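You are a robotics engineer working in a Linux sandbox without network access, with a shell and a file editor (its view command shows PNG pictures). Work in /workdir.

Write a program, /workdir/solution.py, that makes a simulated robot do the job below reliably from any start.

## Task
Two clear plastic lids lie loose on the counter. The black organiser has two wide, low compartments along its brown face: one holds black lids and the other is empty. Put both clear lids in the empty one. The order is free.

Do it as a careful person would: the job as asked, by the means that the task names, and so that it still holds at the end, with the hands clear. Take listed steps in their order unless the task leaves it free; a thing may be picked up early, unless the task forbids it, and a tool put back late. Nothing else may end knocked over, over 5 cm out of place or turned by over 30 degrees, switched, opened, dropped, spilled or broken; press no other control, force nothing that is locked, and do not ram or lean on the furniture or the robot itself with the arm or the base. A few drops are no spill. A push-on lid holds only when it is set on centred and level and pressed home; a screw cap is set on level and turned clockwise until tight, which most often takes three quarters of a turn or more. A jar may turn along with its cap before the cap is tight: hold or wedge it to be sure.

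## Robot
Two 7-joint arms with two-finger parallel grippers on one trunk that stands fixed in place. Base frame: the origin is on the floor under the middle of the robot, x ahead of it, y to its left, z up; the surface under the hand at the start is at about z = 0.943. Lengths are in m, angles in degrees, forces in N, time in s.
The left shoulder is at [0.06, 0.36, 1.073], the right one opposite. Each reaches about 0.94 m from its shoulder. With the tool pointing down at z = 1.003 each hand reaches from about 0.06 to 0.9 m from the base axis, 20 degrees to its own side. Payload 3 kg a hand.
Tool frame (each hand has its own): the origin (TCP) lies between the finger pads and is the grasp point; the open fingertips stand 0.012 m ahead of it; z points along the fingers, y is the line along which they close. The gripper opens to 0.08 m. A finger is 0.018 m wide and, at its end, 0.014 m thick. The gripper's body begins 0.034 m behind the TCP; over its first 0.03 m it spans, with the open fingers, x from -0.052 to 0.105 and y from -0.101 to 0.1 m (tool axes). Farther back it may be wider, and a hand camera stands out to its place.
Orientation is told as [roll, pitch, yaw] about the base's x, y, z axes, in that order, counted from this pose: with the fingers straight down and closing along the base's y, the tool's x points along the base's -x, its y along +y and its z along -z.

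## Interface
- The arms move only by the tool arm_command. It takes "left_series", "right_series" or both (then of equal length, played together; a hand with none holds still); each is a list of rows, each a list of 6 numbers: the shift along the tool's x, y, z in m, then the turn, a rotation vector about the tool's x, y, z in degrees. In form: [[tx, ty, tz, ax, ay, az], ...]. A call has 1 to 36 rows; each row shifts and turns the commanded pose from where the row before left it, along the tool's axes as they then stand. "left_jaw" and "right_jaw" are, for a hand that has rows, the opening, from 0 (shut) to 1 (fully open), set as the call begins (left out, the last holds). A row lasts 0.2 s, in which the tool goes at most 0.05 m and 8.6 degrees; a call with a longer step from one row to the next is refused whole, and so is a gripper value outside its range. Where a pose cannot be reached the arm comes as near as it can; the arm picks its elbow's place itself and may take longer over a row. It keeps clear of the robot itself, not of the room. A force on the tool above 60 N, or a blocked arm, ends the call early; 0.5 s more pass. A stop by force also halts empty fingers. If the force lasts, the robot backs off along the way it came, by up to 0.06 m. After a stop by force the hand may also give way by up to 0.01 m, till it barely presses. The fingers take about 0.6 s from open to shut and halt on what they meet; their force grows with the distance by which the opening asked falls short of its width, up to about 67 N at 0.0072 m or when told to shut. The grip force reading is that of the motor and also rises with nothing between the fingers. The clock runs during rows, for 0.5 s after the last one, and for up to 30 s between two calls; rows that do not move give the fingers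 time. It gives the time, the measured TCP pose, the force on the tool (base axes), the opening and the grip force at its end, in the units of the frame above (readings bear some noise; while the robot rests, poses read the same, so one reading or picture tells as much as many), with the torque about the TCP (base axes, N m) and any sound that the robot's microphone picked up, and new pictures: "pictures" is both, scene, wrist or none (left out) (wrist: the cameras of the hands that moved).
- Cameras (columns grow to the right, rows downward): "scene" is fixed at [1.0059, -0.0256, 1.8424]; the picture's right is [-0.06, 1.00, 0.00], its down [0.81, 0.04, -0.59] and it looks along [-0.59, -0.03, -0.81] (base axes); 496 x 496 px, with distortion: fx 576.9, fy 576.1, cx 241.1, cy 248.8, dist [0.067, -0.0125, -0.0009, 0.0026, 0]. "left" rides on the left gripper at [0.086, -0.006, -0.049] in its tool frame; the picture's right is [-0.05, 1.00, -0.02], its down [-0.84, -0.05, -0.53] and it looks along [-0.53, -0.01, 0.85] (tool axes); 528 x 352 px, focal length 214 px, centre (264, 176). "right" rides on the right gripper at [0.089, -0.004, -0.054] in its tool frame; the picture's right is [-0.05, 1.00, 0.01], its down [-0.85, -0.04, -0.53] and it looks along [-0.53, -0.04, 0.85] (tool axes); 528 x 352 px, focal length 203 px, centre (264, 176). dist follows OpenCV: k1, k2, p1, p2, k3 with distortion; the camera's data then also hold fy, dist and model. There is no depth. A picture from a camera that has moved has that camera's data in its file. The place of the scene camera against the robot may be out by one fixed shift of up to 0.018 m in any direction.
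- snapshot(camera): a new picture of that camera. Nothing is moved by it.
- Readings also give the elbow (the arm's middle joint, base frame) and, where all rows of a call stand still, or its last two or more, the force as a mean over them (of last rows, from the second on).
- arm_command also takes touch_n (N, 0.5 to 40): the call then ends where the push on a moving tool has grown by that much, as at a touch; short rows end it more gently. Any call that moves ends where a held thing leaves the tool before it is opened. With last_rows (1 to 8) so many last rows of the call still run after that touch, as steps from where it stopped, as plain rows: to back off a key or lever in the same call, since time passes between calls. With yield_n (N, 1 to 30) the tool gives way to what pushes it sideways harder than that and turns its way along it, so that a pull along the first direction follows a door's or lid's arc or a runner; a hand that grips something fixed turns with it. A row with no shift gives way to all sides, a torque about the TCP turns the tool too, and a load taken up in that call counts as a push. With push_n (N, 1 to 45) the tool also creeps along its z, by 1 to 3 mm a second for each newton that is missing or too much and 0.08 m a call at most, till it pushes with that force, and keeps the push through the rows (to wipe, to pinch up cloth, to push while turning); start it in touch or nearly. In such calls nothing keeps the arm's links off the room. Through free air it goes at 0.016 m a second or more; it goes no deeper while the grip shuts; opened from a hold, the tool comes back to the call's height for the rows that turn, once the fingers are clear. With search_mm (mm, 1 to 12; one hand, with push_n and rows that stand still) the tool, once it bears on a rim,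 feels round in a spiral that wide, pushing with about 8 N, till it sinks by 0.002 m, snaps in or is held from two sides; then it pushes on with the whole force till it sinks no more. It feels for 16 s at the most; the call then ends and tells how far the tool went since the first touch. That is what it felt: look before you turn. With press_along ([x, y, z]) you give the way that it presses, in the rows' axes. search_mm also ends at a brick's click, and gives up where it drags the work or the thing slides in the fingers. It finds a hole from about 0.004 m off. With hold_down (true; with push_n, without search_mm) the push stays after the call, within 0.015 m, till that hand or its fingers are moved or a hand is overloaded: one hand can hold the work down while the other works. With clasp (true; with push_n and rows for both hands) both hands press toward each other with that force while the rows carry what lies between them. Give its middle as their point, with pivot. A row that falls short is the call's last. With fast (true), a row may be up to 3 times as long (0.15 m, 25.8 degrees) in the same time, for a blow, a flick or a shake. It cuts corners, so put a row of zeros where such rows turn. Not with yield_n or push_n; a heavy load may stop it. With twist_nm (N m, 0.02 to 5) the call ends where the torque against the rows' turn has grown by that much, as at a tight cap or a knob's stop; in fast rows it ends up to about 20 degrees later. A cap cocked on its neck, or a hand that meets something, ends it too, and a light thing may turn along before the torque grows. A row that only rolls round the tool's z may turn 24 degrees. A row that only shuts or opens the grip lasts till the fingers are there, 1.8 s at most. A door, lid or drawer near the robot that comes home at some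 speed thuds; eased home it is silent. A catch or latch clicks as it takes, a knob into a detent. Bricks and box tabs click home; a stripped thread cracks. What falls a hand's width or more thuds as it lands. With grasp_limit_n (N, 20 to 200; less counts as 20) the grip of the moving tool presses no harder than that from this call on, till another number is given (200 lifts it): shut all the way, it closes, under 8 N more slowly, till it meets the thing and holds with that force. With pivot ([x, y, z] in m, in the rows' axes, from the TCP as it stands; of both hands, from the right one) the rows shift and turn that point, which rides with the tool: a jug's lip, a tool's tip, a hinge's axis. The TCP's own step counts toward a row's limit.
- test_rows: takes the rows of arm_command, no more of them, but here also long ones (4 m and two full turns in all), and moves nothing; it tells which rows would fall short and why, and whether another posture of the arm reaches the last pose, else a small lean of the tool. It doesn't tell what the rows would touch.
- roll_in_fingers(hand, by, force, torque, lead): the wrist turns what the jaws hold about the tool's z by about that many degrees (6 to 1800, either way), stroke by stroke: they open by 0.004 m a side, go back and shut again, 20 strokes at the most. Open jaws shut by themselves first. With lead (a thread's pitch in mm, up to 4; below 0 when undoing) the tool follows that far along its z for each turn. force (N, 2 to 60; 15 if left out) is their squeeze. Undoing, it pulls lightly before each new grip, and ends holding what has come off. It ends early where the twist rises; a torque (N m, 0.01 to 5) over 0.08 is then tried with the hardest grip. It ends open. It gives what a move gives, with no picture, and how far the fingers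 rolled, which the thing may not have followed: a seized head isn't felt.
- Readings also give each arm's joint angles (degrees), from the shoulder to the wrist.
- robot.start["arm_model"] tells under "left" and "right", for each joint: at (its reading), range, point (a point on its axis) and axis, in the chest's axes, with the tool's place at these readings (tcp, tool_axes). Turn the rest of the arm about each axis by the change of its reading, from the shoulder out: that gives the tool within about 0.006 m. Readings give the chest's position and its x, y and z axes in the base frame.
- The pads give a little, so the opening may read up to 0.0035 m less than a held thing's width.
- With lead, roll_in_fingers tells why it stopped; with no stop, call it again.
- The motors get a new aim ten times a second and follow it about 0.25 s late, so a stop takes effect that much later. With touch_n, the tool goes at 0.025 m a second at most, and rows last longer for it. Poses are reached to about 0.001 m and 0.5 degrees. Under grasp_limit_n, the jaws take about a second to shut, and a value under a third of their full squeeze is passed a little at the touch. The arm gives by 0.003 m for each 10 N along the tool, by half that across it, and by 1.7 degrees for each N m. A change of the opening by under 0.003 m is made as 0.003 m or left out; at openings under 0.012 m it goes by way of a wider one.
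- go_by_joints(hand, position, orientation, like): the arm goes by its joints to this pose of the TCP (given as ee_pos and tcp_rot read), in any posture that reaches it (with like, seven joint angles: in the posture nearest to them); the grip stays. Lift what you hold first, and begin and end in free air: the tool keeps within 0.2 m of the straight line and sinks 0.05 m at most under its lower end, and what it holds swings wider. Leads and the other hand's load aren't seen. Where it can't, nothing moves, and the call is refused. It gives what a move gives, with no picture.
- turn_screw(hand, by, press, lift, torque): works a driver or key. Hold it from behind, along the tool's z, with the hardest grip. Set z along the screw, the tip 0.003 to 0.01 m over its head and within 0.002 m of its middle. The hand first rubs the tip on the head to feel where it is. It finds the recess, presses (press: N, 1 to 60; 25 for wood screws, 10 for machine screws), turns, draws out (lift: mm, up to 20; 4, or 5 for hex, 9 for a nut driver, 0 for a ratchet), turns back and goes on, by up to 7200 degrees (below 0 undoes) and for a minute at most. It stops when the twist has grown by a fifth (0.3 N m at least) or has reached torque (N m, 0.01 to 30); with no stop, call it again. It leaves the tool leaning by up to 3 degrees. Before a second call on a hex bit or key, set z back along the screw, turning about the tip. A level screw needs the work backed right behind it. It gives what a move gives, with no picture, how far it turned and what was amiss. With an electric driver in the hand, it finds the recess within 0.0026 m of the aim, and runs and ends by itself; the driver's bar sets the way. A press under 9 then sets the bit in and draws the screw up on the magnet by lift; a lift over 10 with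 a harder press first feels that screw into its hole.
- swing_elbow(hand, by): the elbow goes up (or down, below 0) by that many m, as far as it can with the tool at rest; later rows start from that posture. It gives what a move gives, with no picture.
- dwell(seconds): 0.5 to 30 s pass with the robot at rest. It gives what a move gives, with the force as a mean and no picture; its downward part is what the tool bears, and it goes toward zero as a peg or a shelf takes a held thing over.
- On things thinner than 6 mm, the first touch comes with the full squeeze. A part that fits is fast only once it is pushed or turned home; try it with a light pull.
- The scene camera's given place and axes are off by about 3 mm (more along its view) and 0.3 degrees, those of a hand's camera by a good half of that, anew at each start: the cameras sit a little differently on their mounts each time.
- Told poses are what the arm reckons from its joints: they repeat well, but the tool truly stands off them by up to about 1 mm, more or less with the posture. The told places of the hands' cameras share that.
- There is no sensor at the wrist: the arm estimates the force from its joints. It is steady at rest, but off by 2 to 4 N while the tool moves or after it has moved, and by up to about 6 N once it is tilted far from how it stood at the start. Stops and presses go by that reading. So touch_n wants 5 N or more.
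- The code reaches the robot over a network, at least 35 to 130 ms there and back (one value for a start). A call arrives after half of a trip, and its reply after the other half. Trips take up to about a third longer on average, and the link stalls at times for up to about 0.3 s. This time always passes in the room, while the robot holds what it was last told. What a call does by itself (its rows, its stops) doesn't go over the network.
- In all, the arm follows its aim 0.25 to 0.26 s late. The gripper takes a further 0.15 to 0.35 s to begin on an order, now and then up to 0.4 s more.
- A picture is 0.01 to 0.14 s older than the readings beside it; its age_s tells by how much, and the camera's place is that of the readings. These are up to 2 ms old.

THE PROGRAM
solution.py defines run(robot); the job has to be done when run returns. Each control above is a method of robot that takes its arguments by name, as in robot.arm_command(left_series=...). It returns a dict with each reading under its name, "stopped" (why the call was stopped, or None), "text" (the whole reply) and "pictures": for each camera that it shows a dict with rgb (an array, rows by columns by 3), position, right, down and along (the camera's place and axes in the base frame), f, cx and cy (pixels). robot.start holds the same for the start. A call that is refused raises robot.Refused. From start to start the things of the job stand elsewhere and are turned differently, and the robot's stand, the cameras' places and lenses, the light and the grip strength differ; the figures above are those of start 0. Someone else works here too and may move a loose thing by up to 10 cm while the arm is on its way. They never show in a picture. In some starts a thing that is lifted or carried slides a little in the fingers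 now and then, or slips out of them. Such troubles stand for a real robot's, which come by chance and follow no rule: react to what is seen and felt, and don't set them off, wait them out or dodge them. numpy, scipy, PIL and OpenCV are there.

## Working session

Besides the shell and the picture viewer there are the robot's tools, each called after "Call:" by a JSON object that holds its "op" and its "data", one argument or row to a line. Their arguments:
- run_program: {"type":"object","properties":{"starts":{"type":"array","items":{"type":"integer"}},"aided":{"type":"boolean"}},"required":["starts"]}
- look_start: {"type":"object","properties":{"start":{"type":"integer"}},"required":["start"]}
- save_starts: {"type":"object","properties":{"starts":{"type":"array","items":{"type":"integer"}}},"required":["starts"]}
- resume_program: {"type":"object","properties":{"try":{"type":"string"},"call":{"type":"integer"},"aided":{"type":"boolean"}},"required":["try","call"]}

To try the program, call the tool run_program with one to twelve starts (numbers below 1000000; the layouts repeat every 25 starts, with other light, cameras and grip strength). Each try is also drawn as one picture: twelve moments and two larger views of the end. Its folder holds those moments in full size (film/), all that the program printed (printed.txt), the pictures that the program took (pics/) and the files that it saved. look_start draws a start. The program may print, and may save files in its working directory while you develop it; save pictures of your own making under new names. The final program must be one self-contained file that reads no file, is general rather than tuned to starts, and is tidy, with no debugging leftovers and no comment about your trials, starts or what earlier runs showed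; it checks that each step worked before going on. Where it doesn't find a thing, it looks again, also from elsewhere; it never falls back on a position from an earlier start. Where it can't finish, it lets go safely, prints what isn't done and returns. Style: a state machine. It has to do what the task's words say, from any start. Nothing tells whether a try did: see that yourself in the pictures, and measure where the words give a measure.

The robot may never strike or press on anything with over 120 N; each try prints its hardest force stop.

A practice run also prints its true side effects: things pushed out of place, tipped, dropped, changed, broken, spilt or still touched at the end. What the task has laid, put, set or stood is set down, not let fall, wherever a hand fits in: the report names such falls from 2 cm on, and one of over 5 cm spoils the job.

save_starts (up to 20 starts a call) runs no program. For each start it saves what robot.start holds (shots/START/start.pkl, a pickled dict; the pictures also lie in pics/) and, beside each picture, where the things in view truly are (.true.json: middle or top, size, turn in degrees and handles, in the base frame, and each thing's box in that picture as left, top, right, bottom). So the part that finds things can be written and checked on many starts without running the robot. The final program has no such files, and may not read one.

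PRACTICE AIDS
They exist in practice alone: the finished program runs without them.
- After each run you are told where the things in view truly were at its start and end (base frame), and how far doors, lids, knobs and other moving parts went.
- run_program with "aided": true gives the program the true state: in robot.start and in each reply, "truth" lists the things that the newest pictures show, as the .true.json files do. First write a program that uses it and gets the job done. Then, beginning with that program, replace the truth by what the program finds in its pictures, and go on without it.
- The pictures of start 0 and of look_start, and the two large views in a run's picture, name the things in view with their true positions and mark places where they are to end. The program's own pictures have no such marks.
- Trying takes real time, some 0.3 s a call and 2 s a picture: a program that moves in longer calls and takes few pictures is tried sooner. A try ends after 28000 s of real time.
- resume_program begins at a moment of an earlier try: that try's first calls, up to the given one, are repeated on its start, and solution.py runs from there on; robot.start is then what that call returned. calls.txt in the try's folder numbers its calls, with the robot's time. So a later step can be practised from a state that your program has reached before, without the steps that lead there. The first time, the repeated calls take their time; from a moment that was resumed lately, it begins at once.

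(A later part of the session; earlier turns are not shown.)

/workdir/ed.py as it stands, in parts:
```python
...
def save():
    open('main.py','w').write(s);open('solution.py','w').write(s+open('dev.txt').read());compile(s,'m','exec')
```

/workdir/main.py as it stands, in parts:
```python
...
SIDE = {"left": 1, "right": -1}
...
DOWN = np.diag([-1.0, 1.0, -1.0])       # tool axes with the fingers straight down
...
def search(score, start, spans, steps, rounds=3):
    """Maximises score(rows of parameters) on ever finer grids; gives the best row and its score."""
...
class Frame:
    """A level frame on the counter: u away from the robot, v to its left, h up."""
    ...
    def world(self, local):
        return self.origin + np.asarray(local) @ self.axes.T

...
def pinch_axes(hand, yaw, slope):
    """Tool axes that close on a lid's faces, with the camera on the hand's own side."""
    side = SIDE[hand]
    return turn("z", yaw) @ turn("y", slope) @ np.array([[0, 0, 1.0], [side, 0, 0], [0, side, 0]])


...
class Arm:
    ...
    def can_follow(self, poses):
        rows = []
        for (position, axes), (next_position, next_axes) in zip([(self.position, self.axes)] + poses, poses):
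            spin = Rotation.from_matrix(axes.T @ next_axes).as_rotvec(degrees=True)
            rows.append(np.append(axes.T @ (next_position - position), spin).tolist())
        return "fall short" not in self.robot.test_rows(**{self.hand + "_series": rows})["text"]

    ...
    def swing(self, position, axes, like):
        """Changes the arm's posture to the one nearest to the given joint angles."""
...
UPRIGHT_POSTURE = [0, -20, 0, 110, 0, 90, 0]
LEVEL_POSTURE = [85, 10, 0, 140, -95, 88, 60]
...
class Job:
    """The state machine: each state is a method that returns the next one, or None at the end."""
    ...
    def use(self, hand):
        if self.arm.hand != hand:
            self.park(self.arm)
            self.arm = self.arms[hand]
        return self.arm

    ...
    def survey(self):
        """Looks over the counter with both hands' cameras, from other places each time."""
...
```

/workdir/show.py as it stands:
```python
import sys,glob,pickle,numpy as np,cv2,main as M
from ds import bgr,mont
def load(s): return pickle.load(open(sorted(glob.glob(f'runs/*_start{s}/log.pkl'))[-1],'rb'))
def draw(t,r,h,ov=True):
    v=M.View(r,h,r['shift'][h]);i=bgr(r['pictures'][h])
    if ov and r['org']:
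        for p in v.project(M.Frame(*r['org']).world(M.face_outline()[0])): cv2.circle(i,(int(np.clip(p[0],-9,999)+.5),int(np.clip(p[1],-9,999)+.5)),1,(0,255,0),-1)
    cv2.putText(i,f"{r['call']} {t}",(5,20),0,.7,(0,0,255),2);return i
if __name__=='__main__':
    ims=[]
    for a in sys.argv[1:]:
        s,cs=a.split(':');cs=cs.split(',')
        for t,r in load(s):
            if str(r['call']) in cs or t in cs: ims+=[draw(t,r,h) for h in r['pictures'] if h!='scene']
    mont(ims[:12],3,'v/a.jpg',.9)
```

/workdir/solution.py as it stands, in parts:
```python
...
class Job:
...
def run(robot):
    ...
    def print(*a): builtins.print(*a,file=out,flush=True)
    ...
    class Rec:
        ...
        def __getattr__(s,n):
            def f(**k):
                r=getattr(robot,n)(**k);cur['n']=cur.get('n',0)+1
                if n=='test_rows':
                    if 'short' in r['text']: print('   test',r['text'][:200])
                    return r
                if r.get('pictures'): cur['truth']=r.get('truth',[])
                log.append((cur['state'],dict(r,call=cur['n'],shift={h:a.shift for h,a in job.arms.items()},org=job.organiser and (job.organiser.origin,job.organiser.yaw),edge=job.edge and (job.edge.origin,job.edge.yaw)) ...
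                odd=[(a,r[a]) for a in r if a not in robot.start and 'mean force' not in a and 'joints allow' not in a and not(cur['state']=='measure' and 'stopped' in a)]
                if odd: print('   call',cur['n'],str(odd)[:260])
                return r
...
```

Call:
{"op": "run_program", "data": {
  "starts": [206,208,209,219,218,224,211,202,203,200]
}}

```text
start 206: the program ran to its end; ended at 960 s after 375 calls; force stops 17, the hardest at 71 N; side effects: clear lid on the floor; picture: runs/024_start206/film.png
truly, at the start (base frame, m): clear lid middle [0.552, -0.22, 0.95], turned 52.0 degrees; organiser front left bay top [0.873, 0.114, 0.944], turned -105.0 degrees; clear lid middle [0.562, 0.146, 0.95], turned 83.0 degrees; clear plastic cup middle [0.669, -0.424, 0.993], turned -105.0 degrees
truly, at the end (base frame, m): clear lid middle [0.176, 0.235, 0.01], turned 125.0 degrees; organiser front left bay top [0.873, 0.114, 0.944], turned -105.0 degrees; clear lid middle [0.345, -0.029, 0.95], turned 86.0 degrees; clear plastic cup middle [0.503, -0.547, 0.993], turned 17.0 degrees; clear plastic cup middle [0.669, -0.424, 0.993], turned -105.0 degrees; paper cup middle [0.677, 0.584, 0.986], turned -76.0 degrees
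truly, parts that move: top counter chest drawer slides from 0 (shut) to 475 (open) mm: 0 at the start, 0 to 0 on the way, 0 at the end; second counter chest drawer slides from 0 (shut) to 475 (open) mm: 0 at the start, 0 to 0 on the way, 0 at the end
s limit at 61 N (the readings are from after the stop); the commanded pose is now the measured one
carry: stopped in row 9 (left hand): the force on the tool passed its limit at 63 N (the readings are from after the stop); the commanded pose is now the measured one
carry: stopped in row 9 (left hand): the force on the tool passed its limit at 69 N (the readings are from after the stop); the commanded pose is now the measured one
carry: stopped in row 9 (left hand): the force on the tool passed its limit at 68 N (the readings are from after the stop); the commanded pose is now the measured one
carry: stopped in row 8 (left hand): the force on the tool passed its limit at 64 N (the readings are from after the stop); the commanded pose is now the measured one
carry: stopped in row 8 (left hand): the force on the tool passed its limit at 68 N (the readings are from after the stop); the commanded pose is now the measured one
carry: stopped in row 9 (left hand): the force on the tool passed its limit at 67 N (the readings are from after the stop); the commanded pose is now the measured one
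carry: stopped in row 9 (left hand): the force on the tool passed its limit at 69 N (the readings are from after the stop); the commanded pose is now the measured one
carry: stopped in row 6 (left hand): the force on the tool passed its limit at 60 N (the readings are from after the stop); the commanded pose is now the measured one
carry: stopped in row 9 (left hand): the force on the tool passed its limit at 67 N (the readings are from after the stop); the commanded pose is now the measured one
carry: stopped in row 6 (left hand): the force on the tool passed its limit at 60 N (the readings are from after the stop); the commanded pose is now the measured one
carry: stopped in row 9 (left hand): the force on the tool passed its limit at 68 N (the readings are from after the stop); the commanded pose is now the measured one
carry: stopped in row 9 (left hand): the force on the tool passed its limit at 65 N (the readings are from after the stop); the commanded pose is now the measured one
carry: stopped in row 9 (left hand): the force on the tool passed its limit at 66 N (the readings are from after the stop); the commanded pose is now the measured one
carry: stopped in row 9 (left hand): the force on the tool passed its limit at 66 N (the readings are from after the stop); the commanded pose is now the measured one
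Not done: 2 of 2 clear lids not seen lying in the compartment.

start 208: the program ran to its end; ended at 990 s after 365 calls; force stops 16, the hardest at 67 N; side effects: none; picture: runs/024_start208/film.png
truly, at the start (base frame, m): clear lid middle [0.559, -0.036, 0.943], turned -68.0 degrees; organiser front left bay top [0.821, 0.2, 0.938], turned -90.0 degrees; clear lid middle [0.647, 0.149, 0.943], turned -40.0 degrees; paper cup middle [0.573, 0.546, 0.98], turned -123.0 degrees
truly, at the end (base frame, m): clear lid middle [0.306, -0.091, 0.943], turned -74.0 degrees; organiser front left bay top [0.821, 0.2, 0.938], turned -90.0 degrees; clear lid middle [0.647, 0.149, 0.943], turned -40.0 degrees; paper cup middle [0.573, 0.546, 0.98], turned -123.0 degrees; clear plastic cup middle [0.507, -0.666, 0.987], turned -55.0 degrees; clear plastic cup middle [0.676, -0.498, 0.987], turned -85.0 degrees
truly, parts that move: top counter chest drawer slides from 0 (shut) to 475 (open) mm: 0 at the start, 0 to 0 on the way, 0 at the end; second counter chest drawer slides from 0 (shut) to 475 (open) mm: 0 at the start, 0 to 0 on the way, 0 at the end
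s limit at 65 N (the readings are from after the stop); the commanded pose is now the measured one
carry: stopped in row 8 (left hand): the force on the tool passed its limit at 61 N (the readings are from after the stop); the commanded pose is now the measured one
carry: stopped in row 9 (left hand): the force on the tool passed its limit at 60 N (the readings are from after the stop); the commanded pose is now the measured one
carry: stopped in row 9 (left hand): the force on the tool passed its limit at 63 N (the readings are from after the stop); the commanded pose is now the measured one
carry: stopped in row 9 (left hand): the force on the tool passed its limit at 63 N (the readings are from after the stop); the commanded pose is now the measured one
carry: stopped in row 8 (left hand): the force on the tool passed its limit at 65 N (the readings are from after the stop); the commanded pose is now the measured one
carry: stopped in row 9 (left hand): the force on the tool passed its limit at 62 N (the readings are from after the stop); the commanded pose is now the measured one
carry: stopped in row 9 (left hand): the force on the tool passed its limit at 67 N (the readings are from after the stop); the commanded pose is now the measured one
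carry: stopped in row 8 (left hand): the force on the tool passed its limit at 64 N (the readings are from after the stop); the commanded pose is now the measured one
carry: stopped in row 9 (left hand): the force on the tool passed its limit at 60 N (the readings are from after the stop); the commanded pose is now the measured one
carry: stopped in row 8 (left hand): the force on the tool passed its limit at 62 N (the readings are from after the stop); the commanded pose is now the measured one
carry: stopped in row 9 (left hand): the force on the tool passed its limit at 66 N (the readings are from after the stop); the commanded pose is now the measured one
carry: stopped in row 9 (left hand): the force on the tool passed its limit at 61 N (the readings are from after the stop); the commanded pose is now the measured one
carry: stopped in row 8 (left hand): the force on the tool passed its limit at 64 N (the readings are from after the stop); the commanded pose is now the measured one
carry: stopped in row 8 (left hand): the force on the tool passed its limit at 60 N (the readings are from after the stop); the commanded pose is now the measured one
Not done: 2 of 2 clear lids not seen lying in the compartment.

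start 209: the program ran to its end; ended at 959 s after 380 calls; force stops 18, the hardest at 69 N; side effects: none; picture: runs/024_start209/film.png
truly, at the start (base frame, m): clear lid middle [0.621, 0.143, 0.941], turned 1.0 degrees; organiser front left bay top [0.855, 0.127, 0.936], turned -108.0 degrees; clear lid middle [0.623, 0.261, 0.941], turned -162.0 degrees
truly, at the end (base frame, m): clear lid middle [0.314, -0.099, 0.941], turned -32.0 degrees; organiser front left bay top [0.855, 0.127, 0.936], turned -108.0 degrees; clear lid middle [0.623, 0.261, 0.941], turned -162.0 degrees; clear plastic cup middle [0.478, -0.54, 0.984], turned -57.0 degrees; clear plastic cup middle [0.578, -0.486, 0.984], turned -64.0 degrees; clear plastic cup middle [0.655, -0.573, 0.984], turned -40.0 degrees; paper cup middle [0.571, 0.7, 0.978], turned -54.0 degrees; paper cup middle [0.671, 0.574, 0.978], turned -108.0 degrees
truly, parts that move: second counter chest drawer slides from 0 (shut) to 475 (open) mm: 0 at the start, 0 to 0 on the way, 0 at the end; top counter chest drawer slides from 0 (shut) to 475 (open) mm: 0 at the start, 0 to 0 on the way, 0 at the end
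s limit at 67 N (the readings are from after the stop); the commanded pose is now the measured one
carry: stopped in row 9 (left hand): the force on the tool passed its limit at 67 N (the readings are from after the stop); the commanded pose is now the measured one
carry: stopped in row 9 (left hand): the force on the tool passed its limit at 62 N (the readings are from after the stop); the commanded pose is now the measured one
carry: stopped in row 9 (left hand): the force on the tool passed its limit at 66 N (the readings are from after the stop); the commanded pose is now the measured one
carry: stopped in row 9 (left hand): the force on the tool passed its limit at 68 N (the readings are from after the stop); the commanded pose is now the measured one
carry: stopped in row 9 (left hand): the force on the tool passed its limit at 64 N (the readings are from after the stop); the commanded pose is now the measured one
carry: stopped in row 9 (left hand): the force on the tool passed its limit at 66 N (the readings are from after the stop); the commanded pose is now the measured one
carry: stopped in row 8 (left hand): the force on the tool passed its limit at 60 N (the readings are from after the stop); the commanded pose is now the measured one
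carry: stopped in row 9 (left hand): the force on the tool passed its limit at 65 N (the readings are from after the stop); the commanded pose is now the measured one
carry: stopped in row 9 (left hand): the force on the tool passed its limit at 69 N (the readings are from after the stop); the commanded pose is now the measured one
carry: stopped in row 8 (left hand): the force on the tool passed its limit at 60 N (the readings are from after the stop); the commanded pose is now the measured one
carry: stopped in row 9 (left hand): the force on the tool passed its limit at 67 N (the readings are from after the stop); the commanded pose is now the measured one
carry: stopped in row 8 (left hand): the force on the tool passed its limit at 62 N (the readings are from after the stop); the commanded pose is now the measured one
carry: stopped in row 8 (left hand): the force on the tool passed its limit at 60 N (the readings are from after the stop); the commanded pose is now the measured one
carry: stopped in row 8 (left hand): the force on the tool passed its limit at 61 N (the readings are from after the stop); the commanded pose is now the measured one
Not done: 2 of 2 clear lids not seen lying in the compartment.

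start 219: the program ran to its end; ended at 1001 s after 368 calls; force stops 17, the hardest at 86 N; side effects: none; picture: runs/024_start219/film.png
truly, at the start (base frame, m): clear lid middle [0.585, 0.003, 0.958], turned 63.0 degrees; organiser front left bay top [0.809, 0.213, 0.953], turned -105.0 degrees; clear lid middle [0.558, 0.292, 0.958], turned -46.0 degrees
truly, at the end (base frame, m): clear lid middle [0.286, -0.092, 0.958], turned 58.0 degrees; organiser front left bay top [0.809, 0.213, 0.953], turned -105.0 degrees; clear lid middle [0.558, 0.292, 0.958], turned -46.0 degrees; clear plastic cup middle [0.482, -0.609, 1.002], turned 6.0 degrees; paper cup middle [0.557, 0.588, 0.995], turned -97.0 degrees; clear plastic cup middle [0.631, -0.475, 1.002], turned -125.0 degrees; clear plastic cup middle [0.602, -0.587, 1.002], turned -107.0 degrees; lid middle [0.628, -0.743, 1.159], turned -88.0 degrees
truly, parts that move: top counter chest drawer slides from 0 (shut) to 475 (open) mm: 0 at the start, 0 to 0 on the way, 0 at the end; second counter chest drawer slides from 0 (shut) to 475 (open) mm: 0 at the start, 0 to 0 on the way, 0 at the end
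limit at 60 N (the readings are from after the stop); the commanded pose is now the measured one
carry: stopped in row 8 (left hand): the force on the tool passed its limit at 60 N (the readings are from after the stop); the commanded pose is now the measured one
carry: stopped in row 8 (left hand): the force on the tool passed its limit at 69 N (the readings are from after the stop); the commanded pose is now the measured one
carry: stopped in row 9 (left hand): the force on the tool passed its limit at 69 N (the readings are from after the stop); the commanded pose is now the measured one
carry: stopped in row 9 (left hand): the force on the tool passed its limit at 61 N (the readings are from after the stop); the commanded pose is now the measured one
carry: stopped in row 9 (left hand): the force on the tool passed its limit at 66 N (the readings are from after the stop); the commanded pose is now the measured one
carry: stopped in row 9 (left hand): the force on the tool passed its limit at 66 N (the readings are from after the stop); the commanded pose is now the measured one
carry: stopped in row 8 (left hand): the force on the tool passed its limit at 60 N (the readings are from after the stop); the commanded pose is now the measured one
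carry: stopped in row 9 (left hand): the force on the tool passed its limit at 61 N (the readings are from after the stop); the commanded pose is now the measured one
carry: stopped in row 10 (left hand): the force on the tool passed its limit at 67 N (the readings are from after the stop); the commanded pose is now the measured one
carry: stopped in row 9 (left hand): the force on the tool passed its limit at 61 N (the readings are from after the stop); the commanded pose is now the measured one
carry: stopped in row 10 (left hand): the force on the tool passed its limit at 65 N (the readings are from after the stop); the commanded pose is now the measured one
carry: stopped in row 9 (left hand): the force on the tool passed its limit at 60 N (the readings are from after the stop); the commanded pose is now the measured one
carry: stopped in row 9 (left hand): the force on the tool passed its limit at 64 N (the readings are from after the stop); the commanded pose is now the measured one
carry: stopped in row 9 (left hand): the force on the tool passed its limit at 65 N (the readings are from after the stop); the commanded pose is now the measured one
Not done: 2 of 2 clear lids not seen lying in the compartment.

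start 218: the program ran to its end; ended at 1027 s after 376 calls; force stops 17, the hardest at 78 N; side effects: none; picture: runs/024_start218/film.png
truly, at the start (base frame, m): clear lid middle [0.629, -0.226, 0.954], turned -59.0 degrees; organiser front left bay top [0.94, -0.054, 0.948], turned -110.0 degrees; clear lid middle [0.778, -0.036, 0.954], turned 53.0 degrees
truly, at the end (base frame, m): clear lid middle [0.376, 0.031, 0.954], turned -66.0 degrees; organiser front left bay top [0.94, -0.054, 0.948], turned -110.0 degrees; clear lid middle [0.778, -0.036, 0.954], turned 53.0 degrees; clear plastic cup middle [0.6, -0.589, 0.997], turned -75.0 degrees; clear plastic cup middle [0.472, -0.718, 0.997], turned 2.0 degrees
truly, parts that move: top counter chest drawer slides from 0 (shut) to 475 (open) mm: 0 at the start, 0 to 0 on the way, 0 at the end; second counter chest drawer slides from 0 (shut) to 475 (open) mm: 0 at the start, 0 to 0 on the way, 0 at the end
N (the readings are from after the stop); the commanded pose is now the measured one
carry: stopped in row 7 (right hand): the force on the tool passed its limit at 69 N (the readings are from after the stop); the commanded pose is now the measured one
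carry: stopped in row 7 (right hand): the force on the tool passed its limit at 60 N (the readings are from after the stop); the commanded pose is now the measured one
carry: stopped in row 5 (right hand): the force on the tool passed its limit at 60 N (the readings are from after the stop); the commanded pose is now the measured one
carry: stopped in row 7 (right hand): the force on the tool passed its limit at 66 N (the readings are from after the stop); the commanded pose is now the measured one
carry: stopped in row 7 (right hand): the force on the tool passed its limit at 78 N (the readings are from after the stop); the commanded pose is now the measured one
carry: stopped in row 7 (right hand): the force on the tool passed its limit at 68 N (the readings are from after the stop); the commanded pose is now the measured one
carry: stopped in row 7 (right hand): the force on the tool passed its limit at 69 N (the readings are from after the stop); the commanded pose is now the measured one
carry: stopped in row 7 (right hand): the force on the tool passed its limit at 60 N (the readings are from after the stop); the commanded pose is now the measured one
carry: stopped in row 7 (right hand): the force on the tool passed its limit at 68 N (the readings are from after the stop); the commanded pose is now the measured one
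carry: stopped in row 5 (right hand): the force on the tool passed its limit at 60 N (the readings are from after the stop); the commanded pose is now the measured one
carry: stopped in row 7 (right hand): the force on the tool passed its limit at 65 N (the readings are from after the stop); the commanded pose is now the measured one
carry: stopped in row 7 (right hand): the force on the tool passed its limit at 64 N (the readings are from after the stop); the commanded pose is now the measured one
carry: stopped in row 7 (right hand): the force on the tool passed its limit at 75 N (the readings are from after the stop); the commanded pose is now the measured one
carry: stopped in row 7 (right hand): the force on the tool passed its limit at 74 N (the readings are from after the stop); the commanded pose is now the measured one
Not done: 2 of 2 clear lids not seen lying in the compartment.

start 224: the program ran to its end; ended at 1015 s after 373 calls; force stops 18, the hardest at 78 N; side effects: none; picture: runs/024_start224/film.png
truly, at the start (base frame, m): clear lid middle [0.763, 0.194, 0.951], turned 124.0 degrees; organiser front left bay top [0.935, 0.151, 0.945], turned -99.0 degrees; clear lid middle [0.663, 0.339, 0.951], turned 86.0 degrees
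truly, at the end (base frame, m): clear lid middle [0.763, 0.194, 0.951], turned 124.0 degrees; organiser front left bay top [0.935, 0.151, 0.945], turned -99.0 degrees; clear lid middle [0.379, -0.091, 0.951], turned 84.0 degrees; clear plastic cup middle [0.549, -0.489, 0.994], turned -25.0 degrees; clear plastic cup middle [0.663, -0.448, 0.994], turned -35.0 degrees
truly, parts that move: top counter chest drawer slides from 0 (shut) to 475 (open) mm: 0 at the start, 0 to 0 on the way, 0 at the end; second counter chest drawer slides from 0 (shut) to 475 (open) mm: 0 at the start, 0 to 0 on the way, 0 at the end
s limit at 65 N (the readings are from after the stop); the commanded pose is now the measured one
carry: stopped in row 8 (left hand): the force on the tool passed its limit at 78 N (the readings are from after the stop); the commanded pose is now the measured one
carry: stopped in row 8 (left hand): the force on the tool passed its limit at 72 N (the readings are from after the stop); the commanded pose is now the measured one
carry: stopped in row 8 (left hand): the force on the tool passed its limit at 65 N (the readings are from after the stop); the commanded pose is now the measured one
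carry: stopped in row 8 (left hand): the force on the tool passed its limit at 71 N (the readings are from after the stop); the commanded pose is now the measured one
carry: stopped in row 9 (left hand): the force on the tool passed its limit at 66 N (the readings are from after the stop); the commanded pose is now the measured one
carry: stopped in row 8 (left hand): the force on the tool passed its limit at 67 N (the readings are from after the stop); the commanded pose is now the measured one
carry: stopped in row 8 (left hand): the force on the tool passed its limit at 69 N (the readings are from after the stop); the commanded pose is now the measured one
carry: stopped in row 8 (left hand): the force on the tool passed its limit at 65 N (the readings are from after the stop); the commanded pose is now the measured one
carry: stopped in row 8 (left hand): the force on the tool passed its limit at 67 N (the readings are from after the stop); the commanded pose is now the measured one
carry: stopped in row 8 (left hand): the force on the tool passed its limit at 71 N (the readings are from after the stop); the commanded pose is now the measured one
carry: stopped in row 8 (left hand): the force on the tool passed its limit at 64 N (the readings are from after the stop); the commanded pose is now the measured one
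carry: stopped in row 8 (left hand): the force on the tool passed its limit at 70 N (the readings are from after the stop); the commanded pose is now the measured one
carry: stopped in row 8 (left hand): the force on the tool passed its limit at 67 N (the readings are from after the stop); the commanded pose is now the measured one
carry: stopped in row 8 (left hand): the force on the tool passed its limit at 65 N (the readings are from after the stop); the commanded pose is now the measured one
Not done: 2 of 2 clear lids not seen lying in the compartment.

start 211: the program ran to its end; ended at 881 s after 350 calls; force stops 15, the hardest at 70 N; side effects: none; picture: runs/024_start211/film.png
truly, at the start (base frame, m): clear lid middle [0.568, 0.02, 0.944], turned -82.0 degrees; organiser front left bay top [0.908, 0.043, 0.939], turned -115.0 degrees; clear lid middle [0.767, 0.191, 0.944], turned -58.0 degrees
truly, at the end (base frame, m): clear lid middle [0.356, -0.091, 0.944], turned -84.0 degrees; clear lid middle [0.767, 0.191, 0.944], turned -58.0 degrees; clear plastic cup middle [0.522, -0.582, 0.988], turned -152.0 degrees; clear plastic cup middle [0.449, -0.696, 0.988], turned -33.0 degrees
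truly, parts that move: top counter chest drawer slides from 0 (shut) to 475 (open) mm: 0 at the start, 0 to 0 on the way, 0 at the end; second counter chest drawer slides from 0 (shut) to 475 (open) mm: 0 at the start, 0 to 0 on the way, 0 at the end
carry: stopped in row 6 (left hand): the force on the tool passed its limit at 60 N (the readings are from after the stop); the commanded pose is now the measured one
carry: stopped in row 8 (left hand): the force on the tool passed its limit at 60 N (the readings are from after the stop); the commanded pose is now the measured one
carry: stopped in row 6 (left hand): the force on the tool passed its limit at 60 N (the readings are from after the stop); the commanded pose is now the measured one
carry: stopped in row 8 (left hand): the force on the tool passed its limit at 66 N (the readings are from after the stop); the commanded pose is now the measured one
carry: stopped in row 8 (left hand): the force on the tool passed its limit at 61 N (the readings are from after the stop); the commanded pose is now the measured one
carry: stopped in row 8 (left hand): the force on the tool passed its limit at 67 N (the readings are from after the stop); the commanded pose is now the measured one
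carry: stopped in row 8 (left hand): the force on the tool passed its limit at 67 N (the readings are from after the stop); the commanded pose is now the measured one
carry: stopped in row 8 (left hand): the force on the tool passed its limit at 69 N (the readings are from after the stop); the commanded pose is now the measured one
carry: stopped in row 8 (left hand): the force on the tool passed its limit at 64 N (the readings are from after the stop); the commanded pose is now the measured one
carry: stopped in row 8 (left hand): the force on the tool passed its limit at 69 N (the readings are from after the stop); the commanded pose is now the measured one
carry: stopped in row 9 (left hand): the force on the tool passed its limit at 67 N (the readings are from after the stop); the commanded pose is now the measured one
carry: stopped in row 9 (left hand): the force on the tool passed its limit at 66 N (the readings are from after the stop); the commanded pose is now the measured one
carry: stopped in row 9 (left hand): the force on the tool passed its limit at 70 N (the readings are from after the stop); the commanded pose is now the measured one
carry: stopped in row 6 (left hand): the force on the tool passed its limit at 60 N (the readings are from after the stop); the commanded pose is now the measured one
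Not done: 2 of 2 clear lids not seen lying in the compartment.

start 202: the program ran to its end; ended at 349 s after 133 calls; force stops 2, the hardest at 60 N; side effects: none; picture: runs/024_start202/film.png
truly, at the start (base frame, m): clear lid middle [0.558, -0.168, 0.951], turned -172.0 degrees; organiser front left bay top [0.762, 0.025, 0.945], turned -95.0 degrees; clear lid middle [0.557, 0.119, 0.951], turned 57.0 degrees
truly, at the end (base frame, m): clear lid middle [0.742, 0.028, 0.963], turned -173.0 degrees; organiser front left bay top [0.762, 0.025, 0.945], turned -95.0 degrees; clear lid middle [0.753, 0.025, 0.955], turned 56.0 degrees; clear plastic cup middle [0.437, -0.644, 0.994], turned -39.0 degrees; clear plastic cup middle [0.565, -0.525, 0.994], turned -106.0 degrees; clear plastic cup middle [0.629, -0.643, 0.994], turned -74.0 degrees
truly, parts that move: top counter chest drawer slides from 0 (shut) to 475 (open) mm: 0 at the start, 0 to 0 on the way, 0 at the end; second counter chest drawer slides from 0 (shut) to 475 (open) mm: 0 at the start, 0 to 0 on the way, 0 at the end
carry: stopped in row 8 (right hand): the force on the tool passed its limit at 60 N (the readings are from after the stop); the commanded pose is now the measured one
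carry: stopped in row 8 (right hand): the force on the tool passed its limit at 60 N (the readings are from after the stop); the commanded pose is now the measured one
Done: both clear lids lie in the compartment that was empty.

start 203: the program ran to its end; ended at 998 s after 370 calls; force stops 16, the hardest at 94 N; side effects: none; picture: runs/024_start203/film.png
truly, at the start (base frame, m): clear lid middle [0.648, -0.084, 0.957], turned 88.0 degrees; organiser front left bay top [0.87, 0.189, 0.951], turned -81.0 degrees; clear lid middle [0.588, 0.107, 0.957], turned -29.0 degrees
truly, at the end (base frame, m): clear lid middle [0.351, -0.092, 0.957], turned 102.0 degrees; organiser front left bay top [0.87, 0.189, 0.951], turned -81.0 degrees; clear lid middle [0.588, 0.107, 0.957], turned -29.0 degrees; clear plastic cup middle [0.479, -0.617, 1.0], turned -63.0 degrees; clear plastic cup middle [0.586, -0.466, 1.0], turned -43.0 degrees; lid middle [0.671, -0.747, 1.157], turned -90.0 degrees; paper cup middle [0.68, 0.568, 0.993], turned -142.0 degrees
truly, parts that move: top counter chest drawer slides from 0 (shut) to 475 (open) mm: 0 at the start, 0 to 0 on the way, 0 at the end; second counter chest drawer slides from 0 (shut) to 475 (open) mm: 0 at the start, 0 to 0 on the way, 0 at the end
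limit at 66 N (the readings are from after the stop); the commanded pose is now the measured one
carry: stopped in row 9 (left hand): the force on the tool passed its limit at 65 N (the readings are from after the stop); the commanded pose is now the measured one
carry: stopped in row 9 (left hand): the force on the tool passed its limit at 94 N (the readings are from after the stop); the commanded pose is now the measured one
carry: stopped in row 10 (left hand): the force on the tool passed its limit at 74 N (the readings are from after the stop); the commanded pose is now the measured one
carry: stopped in row 10 (left hand): the force on the tool passed its limit at 84 N (the readings are from after the stop); the commanded pose is now the measured one
carry: stopped in row 9 (left hand): the force on the tool passed its limit at 67 N (the readings are from after the stop); the commanded pose is now the measured one
carry: stopped in row 9 (left hand): the force on the tool passed its limit at 79 N (the readings are from after the stop); the commanded pose is now the measured one
carry: stopped in row 9 (left hand): the force on the tool passed its limit at 68 N (the readings are from after the stop); the commanded pose is now the measured one
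carry: stopped in row 9 (left hand): the force on the tool passed its limit at 74 N (the readings are from after the stop); the commanded pose is now the measured one
carry: stopped in row 9 (left hand): the force on the tool passed its limit at 60 N (the readings are from after the stop); the commanded pose is now the measured one
carry: stopped in row 9 (left hand): the force on the tool passed its limit at 72 N (the readings are from after the stop); the commanded pose is now the measured one
carry: stopped in row 9 (left hand): the force on the tool passed its limit at 71 N (the readings are from after the stop); the commanded pose is now the measured one
carry: stopped in row 9 (left hand): the force on the tool passed its limit at 69 N (the readings are from after the stop); the commanded pose is now the measured one
carry: stopped in row 9 (left hand): the force on the tool passed its limit at 66 N (the readings are from after the stop); the commanded pose is now the measured one
carry: stopped in row 9 (left hand): the force on the tool passed its limit at 64 N (the readings are from after the stop); the commanded pose is now the measured one
Not done: 2 of 2 clear lids not seen lying in the compartment.

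start 200: the program ran to its end; ended at 826 s after 350 calls; force stops 0; side effects: none; picture: runs/024_start200/film.png
truly, at the start (base frame, m): clear lid middle [0.563, -0.234, 0.952], turned -61.0 degrees; organiser front left bay top [0.733, -0.016, 0.947], turned -99.0 degrees; clear lid middle [0.571, 0.155, 0.952], turned 103.0 degrees
truly, at the end (base frame, m): clear lid middle [0.563, -0.234, 0.952], turned -61.0 degrees; organiser front left bay top [0.733, -0.016, 0.947], turned -99.0 degrees; clear lid middle [0.34, 0.148, 0.952], turned 103.0 degrees; clear plastic cup middle [0.502, -0.564, 0.995], turned -129.0 degrees; clear plastic cup middle [0.392, -0.66, 0.995], turned -14.0 degrees; clear plastic cup middle [0.56, -0.728, 0.995], turned -89.0 degrees
truly, parts that move: top counter chest drawer slides from 0 (shut) to 475 (open) mm: 0 at the start, 0 to 0 on the way, 0 at the end; second counter chest drawer slides from 0 (shut) to 475 (open) mm: 0 at the start, 0 to 0 on the way, 0 at the end
pinch: the right hand fell short
pinch: the right hand fell short
pinch: the right hand fell short
pinch: the right hand fell short
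pinch: the right hand fell short
pinch: the right hand fell short
pinch: the right hand fell short
pinch: the right hand fell short
pinch: the right hand fell short
pinch: the right hand fell short
pinch: the right hand fell short
pinch: the right hand fell short
pinch: the right hand fell short
pinch: the right hand fell short
pinch: the right hand fell short
pinch: the right hand fell short
pinch: the right hand fell short
pinch: the right hand fell short
pinch: the right hand fell short
pinch: the right hand fell short
Not done: 2 of 2 clear lids not seen lying in the compartment.
```

```bash
cd /workdir && grep -n "return self.carry\|return self.lift" main.py; head -24 runs/024_start200/trace.txt | cut -c1-330; echo; head -40 runs/024_start206/trace.txt | cut -c1-200
```

```text
1032:        return self.carry
1040:        return self.carry
1051:        return self.carry if displaced else self.stand
1066:            return self.carry
0 survey l  [[0.56, -0.24], [0.57, 0.15], [0.73, 0.47]]  fit 0.49[7 3] fit 0.47[ 1 -1] fit 0.15UP[ 6 -3] fit 0.10UP[7 9]
3 measure l   
14 locate r  [([0.2745, -0.2063], '', 0.63, 9.0)] 
17 locate l  [([0.2389, 0.182], '', 0.7, 9.0)] 
20 slide l    -51 0.095 fit 0.71[ 0 -1] fit 0.38[ 0 -1]
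26 locate l  [([0.1722, 0.249], '', 0.74, 9.0)] 
27 slide l    25 0.190 fit 0.63[0 1] fit 0.46[0 1]
33 locate l  [([0.011, 0.1501], '', 0.69, 9.0)] 
   call 40 [('right hand out of reach, approached as far as the arm can', 'row 5 (row 5: the arm would meet the other arm; short by 0.008 m and 6.0 degrees)')]
34 pinch r 0.0522   fit 0.73[-2  1]
40 recover r   
43 survey r  [[0.56, -0.24], [0.34, 0.15], [0.73, 0.46]]  fit 0.47[5 3] fit 0.37[2 0] fit 0.15UP[ 3 -1] fit 0.08UP[13 10]
46 locate r  [([0.2744, -0.2065], '', 0.63, 9.0)] 
47 locate l  [([0.011, 0.15], '', 0.67, 9.0)] 
   call 56 [('right hand out of reach, approached as far as the arm can', 'row 5 (row 5: the arm would meet the other arm; short by 0.008 m and 6.0 degrees)')]
50 pinch r 0.0522   fit 0.70[-1  1]
   call 57 [('right hand out of reach, approached as far as the arm can', 'row 5 (row 5: the arm would meet the other arm; short by 0.008 m and 0.0 degrees)')]
56 recover r   
59 survey r  [[0.56, -0.24], [0.34, 0.15], [0.72, 0.47]]  fit 0.42[5 3] fit 0.35[2 0] fit 0.09UP[13  4] fit 0.15UP[ 6 -3]
62 locate r  [([0.2744, -0.2065], '', 0.64, 9.0)] 
63 locate l  [([0.0108, 0.1497], '', 0.7, 9.0)] 
   call 72 [('right hand out of reach, approached as far as the arm can', 'row 5 (row 5: the arm would meet the other arm; short by 0.008 m and 6.0 degrees)')]
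66 pinch r 0.0522   fit 0.71[-2  2]
   call 73 [('right hand out of reach, approached as far as the arm can', 'row 3 (row 3: the arm would meet the other arm; short by 0.008 m and 0.0 degrees)')]

0 survey l  [[0.56, 0.15], [0.55, -0.22]]  fit 0.46[1 1] fit 0.39[-2  2] fit 0.07[-3  7] fit 0.03UP[11 -6]
3 measure l   
14 locate l  [([0.2386, 0.1322], '', 0.71, 9.0)] 
15 locate r  [([0.2057, -0.2334], '', 0.59, 9.0)] 
18 slide r    -26 0.095 fit 0.60[ 0 -1] fit 0.38[ 0 -1]
24 locate r  [([0.1242, -0.1859], '', 0.59, 9.0)] 
25 slide r    -37 0.149 fit 0.62[ 0 -1] fit 0.35[ 0 -1]
31 locate r  [([0.011, -0.0903], '', 0.65, 9.0)] 
32 pinch l 0.0041   fit 0.77[-1 -1]
   call 43 [('stops so far', '1, the hardest at 71 N'), ('stopped in row 9 (left hand)', 'the force on the tool passed its limit at 71 N (the readings are from after the stop); the commanded pose is n
42 carry l 0.0041 [] 
   call 44 [('stops so far', '1, the hardest at 71 N')]
   call 45 [('stops so far', '1, the hardest at 71 N')]
   call 46 [('stops so far', '1, the hardest at 71 N')]
   call 47 [('stops so far', '1, the hardest at 71 N')]
   call 48 [('stops so far', '1, the hardest at 71 N')]
   call 49 [('stops so far', '1, the hardest at 71 N')]
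43 recover l   
   call 50 [('stops so far', '1, the hardest at 71 N')]
   call 51 [('stops so far', '1, the hardest at 71 N')]
   call 52 [('stops so far', '1, the hardest at 71 N')]
49 survey l  [[0.56, 0.14], [0.35, -0.09]]  fit 0.32[3 0] fit 0.49[2 4] fit 0.06[-2  6] fit 0.05[ 0 -9]
   call 53 [('stops so far', '1, the hardest at 71 N')]
52 locate l  [([0.2392, 0.1326], '', 0.78, 9.0)] 
   call 54 [('stops so far', '1, the hardest at 71 N')]
53 locate l  [([0.015, -0.0897], '', 0.71, 9.0)] 
   call 56 [('stops so far', '1, the hardest at 71 N')]
   call 57 [('stops so far', '1, the hardest at 71 N')]
   call 58 [('stops so far', '1, the hardest at 71 N')]
   call 59 [('stops so far', '1, the hardest at 71 N')]
54 slide l    7 0.005 fit 0.61[0 0] fit 0.40[-1  0]
   call 60 [('stops so far', '1, the hardest at 71 N')]
59 locate l  [([0.012, -0.0906], '', 0.68, 9.0)] 
   call 61 [('stops so far', '1, the hardest at 71 N')]
   call 62 [('stops so far', '1, the hardest at 71 N')]
   call 63 [('stops so far', '1, the hardest at 71 N')]
   call 64 [('stops so far', '1, the hardest at 71 N')]
   call 65 [('stops so far', '1, the hardest at 71 N')]
   call 66 [('stops so far', '1, the hardest at 71 N')]
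   call 67 [('stops so far', '1, the hardest at 71 N')]
```

```bash
cd /workdir && sed -i '1032s/self.carry/self.lift/' main.py && sed -i "s/and 'joints allow' not in a/and 'joints allow' not in a and 'so far' not in a/" dev.txt && cat > q.py <<'EOF'
import glob,pickle,numpy as np,re
seen={}
for f in sorted(glob.glob('runs/*/log.pkl')):
    s=int(re.search(r'start(\d+)',f).group(1))
    if s<100 or s>=200 and s!=200: continue
    try: log=pickle.load(open(f,'rb'))
    except Exception as e: continue
    e=log[-1][1].get('edge')
    if e: print(s,s%25,np.round(e[0],3),round(e[1],1))
EOF
python3 q.py | sort -k2,2n -u; cat mkexp.py exp_head.txt; du -sh runs; df -h . | tail -1; python3 -c "
from PIL import Image
im=Image.open('runs/024_start200/film.png');print(im.size);im.thumbnail((1400,1400));im.convert('RGB').save('v/a.jpg')"
```

```text
100 0 [ 0.313 -0.     0.943] -6.3
101 1 [0.319 0.    0.945] -2.6
127 2 [0.343 0.    0.942] -2.9
103 3 [ 0.339 -0.     0.948] 0.2
104 4 [ 0.353 -0.     0.937] -1.5
105 5 [0.332 0.025 0.944] -5.4
106 6 [0.334 0.    0.941] 3.4
107 7 [ 0.312 -0.     0.938] 5.8
108 8 [ 0.286 -0.     0.934] 5.4
109 9 [0.299 0.    0.932] 1.3
110 10 [ 0.266 -0.     0.938] 5.9
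111 11 [0.352 0.    0.936] -5.3
112 12 [ 0.324 -0.     0.946] -0.6
113 13 [ 0.27  -0.     0.935] 1.9
114 14 [0.357 0.    0.943] -6.2
115 15 [ 0.34  -0.     0.941] 0.2
116 16 [0.284 0.001 0.937] 0.2
117 17 [0.36  0.001 0.932] 0.1
118 18 [0.361 0.    0.944] -6.9
119 19 [0.27  0.    0.949] 2.2
120 20 [0.299 0.    0.934] 3.6
121 21 [0.298 0.    0.937] 4.8
122 22 [0.295 0.001 0.94 ] 6.8
123 23 [0.286 0.    0.935] -2.7
124 24 [ 0.36  -0.     0.942] 5.0
from show import *
def mk(s,call,body):
    r=[r for t,r in load(s) if r['call']==call][0];o=r['org']
    h=min(M.SIDE,key=lambda h:r[h+'_ee_pos'][2])
    open('solution.py','w').write(open('main.py').read()+open('exp_head.txt').read()+f'''
def run(robot):
    job,arm,tell=setup(robot,'{h}',({o[0].tolist()},{float(o[1])}))
    A=lambda s:pinch_axes(arm.hand,job.organiser.yaw,s)
'''+body)
RAMP='''
    arm.move(job.bay(-.05,.095),A(50),opening=0,rest=4)
    arm.move(job.bay(-.05,.06),A(62),step=.01,look=True);tell()
    for u,h,s in ((-.035,.06,62),(-.022,.06,62),(-.014,.064,62),(-.004,.069,62),(-.028,.066,44),(-.02,.061,44),(.025,.061,44)):
        arm.move(job.bay(u,h),A(s),step=.003,look=True);tell()
'''
SWEEP='''
    job.pile=job.bay(.06,.004);job.park=lambda a:None;job.stowed=1
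    st=job.inspect
    while st in(job.inspect,job.flatten):
        n=st.__name__;st=st()
        if n=='inspect': tell(job.leaning and np.round(job.leaning,3))
'''

np.set_printoptions(suppress=True, precision=4, linewidth=200)
def setup(robot,hand,org):
    job=Job(robot);job.arm=job.arms[hand];job.organiser=Frame(*org);job.empty_side=1
    def tell(tag=''):
        a=job.arm;o=job.organiser
        print(tag,(o.local(a.position)*1e3).round(),a.width,[((o.local(np.array(t['centre']))*1e3).round().astype(int).tolist(),t['tilt']) for t in a.reply['truth'] if t['name']=='clear lid' and o.local(np.array(t['centre']))[0]>-.04])
    return job,job.arm,tell
2.8G	runs
/dev/vda        252G  4.3G   77G   6% /
(1280, 1000)
```

View /workdir/v/a.jpg

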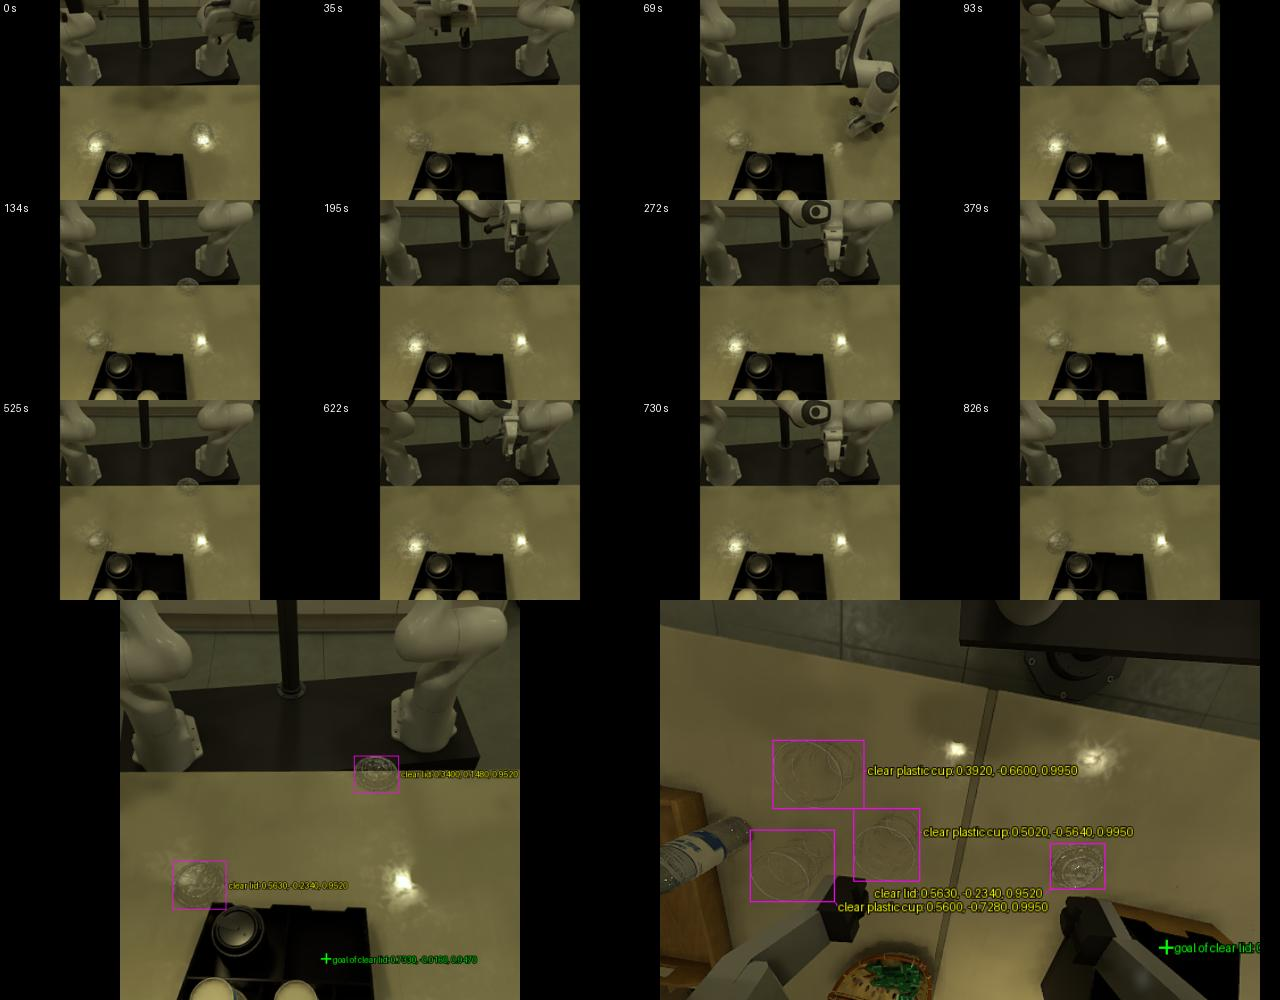

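```bash
cd /workdir && cat main.py > solution.py && cat >> solution.py <<'EOF'

def run(robot):
    job=Job(robot);out=open('map.txt','w')
    job.survey()
    for hand in SIDE:
        arm=job.use(hand);s=SIDE[hand];z=job.edge.origin[2]
        arm.swing(job.edge.world([-.04,-s*.06,.22]),pinch_axes(hand,job.edge.yaw,0),LEVEL_POSTURE)
        for x in (.26,.31,.365):
          for yaw in (-7.5,0,7.5):
            e=Frame([x,0,z],yaw);row=''
            for along in (-.03,0,.03,.06,.09,.12,.15,.18):
                a=-s*along;lv=pinch_axes(hand,yaw,0)
                ok=arm.can_follow([(e.world([-.04,a,.22]),lv),(e.world([-.005,a,.11]),pinch_axes(hand,yaw,50)),(e.world([-.065,a,.085]),lv),(e.world([-.069,a,.017]),lv),(e.world([-.014,a,.017]),lv),(e.world([.012,a,.04]),lv),(e.world([.07,a,.1]),pinch_axes(hand,yaw,45)),(e.world([.07,a,.112]),pinch_axes(hand,yaw,62))])
                row+='+' if ok else '.'
            print(hand,x,yaw,row)
        arm.swing(job.edge.world([.15,s*.2,.3]),DOWN,UPRIGHT_POSTURE)
EOF
```

```text
(no output)
```

Call:
{"op": "resume_program", "data": {
  "try": "runs/024_start200",
  "call": 1,
  "aided": true
}}

```text
start 200: the program ran to its end; ended at 30 s after 153 calls; force stops 0; side effects: none; picture: runs/025_start200/film.png
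truly, at the start (base frame, m): clear lid middle [0.563, -0.234, 0.952], turned -61.0 degrees; organiser front left bay top [0.733, -0.016, 0.947], turned -99.0 degrees; clear lid middle [0.571, 0.155, 0.952], turned 103.0 degrees
truly, at the end (base frame, m): clear lid middle [0.563, -0.234, 0.952], turned -61.0 degrees; organiser front left bay top [0.733, -0.016, 0.947], turned -99.0 degrees; clear lid middle [0.571, 0.155, 0.952], turned 103.0 degrees; black lid middle [0.698, -0.155, 1.035], turned -122.0 degrees; black lid middle [0.698, -0.155, 1.027], turned 92.0 degrees; black lid middle [0.698, -0.155, 1.019], turned -9.0 degrees; black lid middle [0.698, -0.155, 1.011], turned 137.0 degrees; black lid middle [0.698, -0.154, 1.003], turned -32.0 degrees; black lid middle [0.698, -0.154, 0.995], turned 2.0 degrees; black lid middle [0.698, -0.154, 0.987], turned 81.0 degrees; black lid middle [0.698, -0.154, 0.979], turned -88.0 degrees; black lid middle [0.698, -0.154, 0.971], turned -144.0 degrees; black lid middle [0.698, -0.154, 0.964], turned -21.0 degrees; black lid middle [0.698, -0.154, 0.956], turned -122.0 degrees; paper cup middle [0.835, -0.176, 1.114], turned -17.0 degrees; clear plastic cup middle [0.502, -0.564, 0.995], turned -129.0 degrees
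truly, parts that move: top counter chest drawer slides from 0 (shut) to 475 (open) mm: 0 at the start, 0 to 0 on the way, 0 at the end
left 0.26 -7.5 ++++++++
left 0.26 0 +++++++.
left 0.26 7.5 ++++++..
left 0.31 -7.5 ++++++++
left 0.31 0 +++++++.
left 0.31 7.5 ++++++..
left 0.365 -7.5 ++++++++
left 0.365 0 +++++++.
left 0.365 7.5 ++++++..
right 0.26 -7.5 ++++++..
right 0.26 0 +++++++.
right 0.26 7.5 ++++++++
right 0.31 -7.5 ++++++..
right 0.31 0 +++++++.
right 0.31 7.5 ++++++++
right 0.365 -7.5 ++++++..
right 0.365 0 +++++++.
right 0.365 7.5 ++++++++
```

```bash
cd /workdir && grep -v "call .*stops so far[^(]*$" runs/024_start206/trace.txt | grep -vE "survey|stopped in row . \(left hand\)', 'the force" | cut -c1-230 | sed -n 9,60p; cat runs/024_start206/printed.txt | cut -c1-100 | uniq -w 24
```

```text
42 carry l 0.0041 [] 
43 recover l   
52 locate l  [([0.2392, 0.1326], '', 0.78, 9.0)] 
53 locate l  [([0.015, -0.0897], '', 0.71, 9.0)] 
54 slide l    7 0.005 fit 0.61[0 0] fit 0.40[-1  0]
59 locate l  [([0.012, -0.0906], '', 0.68, 9.0)] 
60 pinch l 0.0041   fit 0.80[-2 -2]
68 carry l 0.0041 [] 
69 recover l   
78 locate l  [([0.2386, 0.1324], '', 0.76, 9.0)] 
79 locate l  [([0.0135, -0.0906], '', 0.76, 9.0)] 
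80 pinch l 0.0043   fit 0.79[-2 -2]
88 carry l 0.0043 [] 
89 recover l   
98 locate l  [([0.2389, 0.1324], '', 0.73, 9.0)] 
99 locate l  [([0.0142, -0.0901], '', 0.77, 9.0)] 
100 pinch l 0.0041   fit 0.80[-2 -2]
108 carry l 0.0042 [] 
109 recover l   
118 locate l  [([0.2389, 0.1324], '', 0.73, 9.0)] 
119 locate l  [([0.0138, -0.0894], '', 0.78, 9.0)] 
120 pinch l 0.0045   fit 0.75[-2 -2]
128 carry l 0.0043 [] 
129 recover l   
138 locate l  [([0.2386, 0.1326], '', 0.69, 9.0)] 
139 locate l  [([0.0145, -0.0902], '', 0.78, 9.0)] 
140 pinch l 0.0043   fit 0.79[-2 -2]
148 carry l 0.0046 [] 
   call 151 [('stops so far', '6, the hardest at 71 N'), ('stopped in row 2 (left hand)', "the force on the tool changed by as much as was asked; the commanded pose now lies on the row's line, as far along as the tool got")]
149 recover l   
158 locate l  [([0.2391, 0.1321], '', 0.74, 9.0)] 
159 locate l  [([0.0132, -0.0886], '', 0.73, 9.0)] 
160 pinch l 0.0041   fit 0.80[-2 -2]
168 carry l 0.0042 [] 
169 recover l   
178 locate l  [([0.2389, 0.1324], '', 0.79, 9.0)] 
179 locate l  [([0.0138, -0.0891], '', 0.74, 9.0)] 
180 pinch l 0.0045   fit 0.77[-2 -1]
188 carry l 0.0038 [] 
189 recover l   
198 locate l  [([0.2386, 0.1324], '', 0.58, 9.0)] 
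199 locate l  [([0.0135, -0.0896], '', 0.8, 9.0)] 
200 pinch l 0.0041   fit 0.77[-2 -2]
208 carry l 0.0036 [] 
209 recover l   
218 locate l  [([0.2389, 0.1324], '', 0.71, 9.0)] 
219 locate l  [([0.014, -0.0896], '', 0.74, 9.0)] 
220 pinch l 0.0039   fit 0.78[-2 -1]
228 carry l 0.0036 [] 
229 recover l   
238 locate l  [([0.2384, 0.1322], '', 0.71, 9.0)] 
239 locate l  [([0.0126, -0.0892], '', 0.77, 9.0)] 
carry: stopped in row 9 (left hand): the force on the tool passed its limit at 71 N (the readings ar
carry: stopped in row 8 (left hand): the force on the tool passed its limit at 61 N (the readings ar
carry: stopped in row 9 (left hand): the force on the tool passed its limit at 63 N (the readings ar
carry: stopped in row 8 (left hand): the force on the tool passed its limit at 64 N (the readings ar
carry: stopped in row 9 (left hand): the force on the tool passed its limit at 67 N (the readings ar
carry: stopped in row 6 (left hand): the force on the tool passed its limit at 60 N (the readings ar
carry: stopped in row 9 (left hand): the force on the tool passed its limit at 67 N (the readings ar
carry: stopped in row 6 (left hand): the force on the tool passed its limit at 60 N (the readings ar
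carry: stopped in row 9 (left hand): the force on the tool passed its limit at 68 N (the readings ar
Not done: 2 of 2 clear lids not seen lying in the compartment.
```

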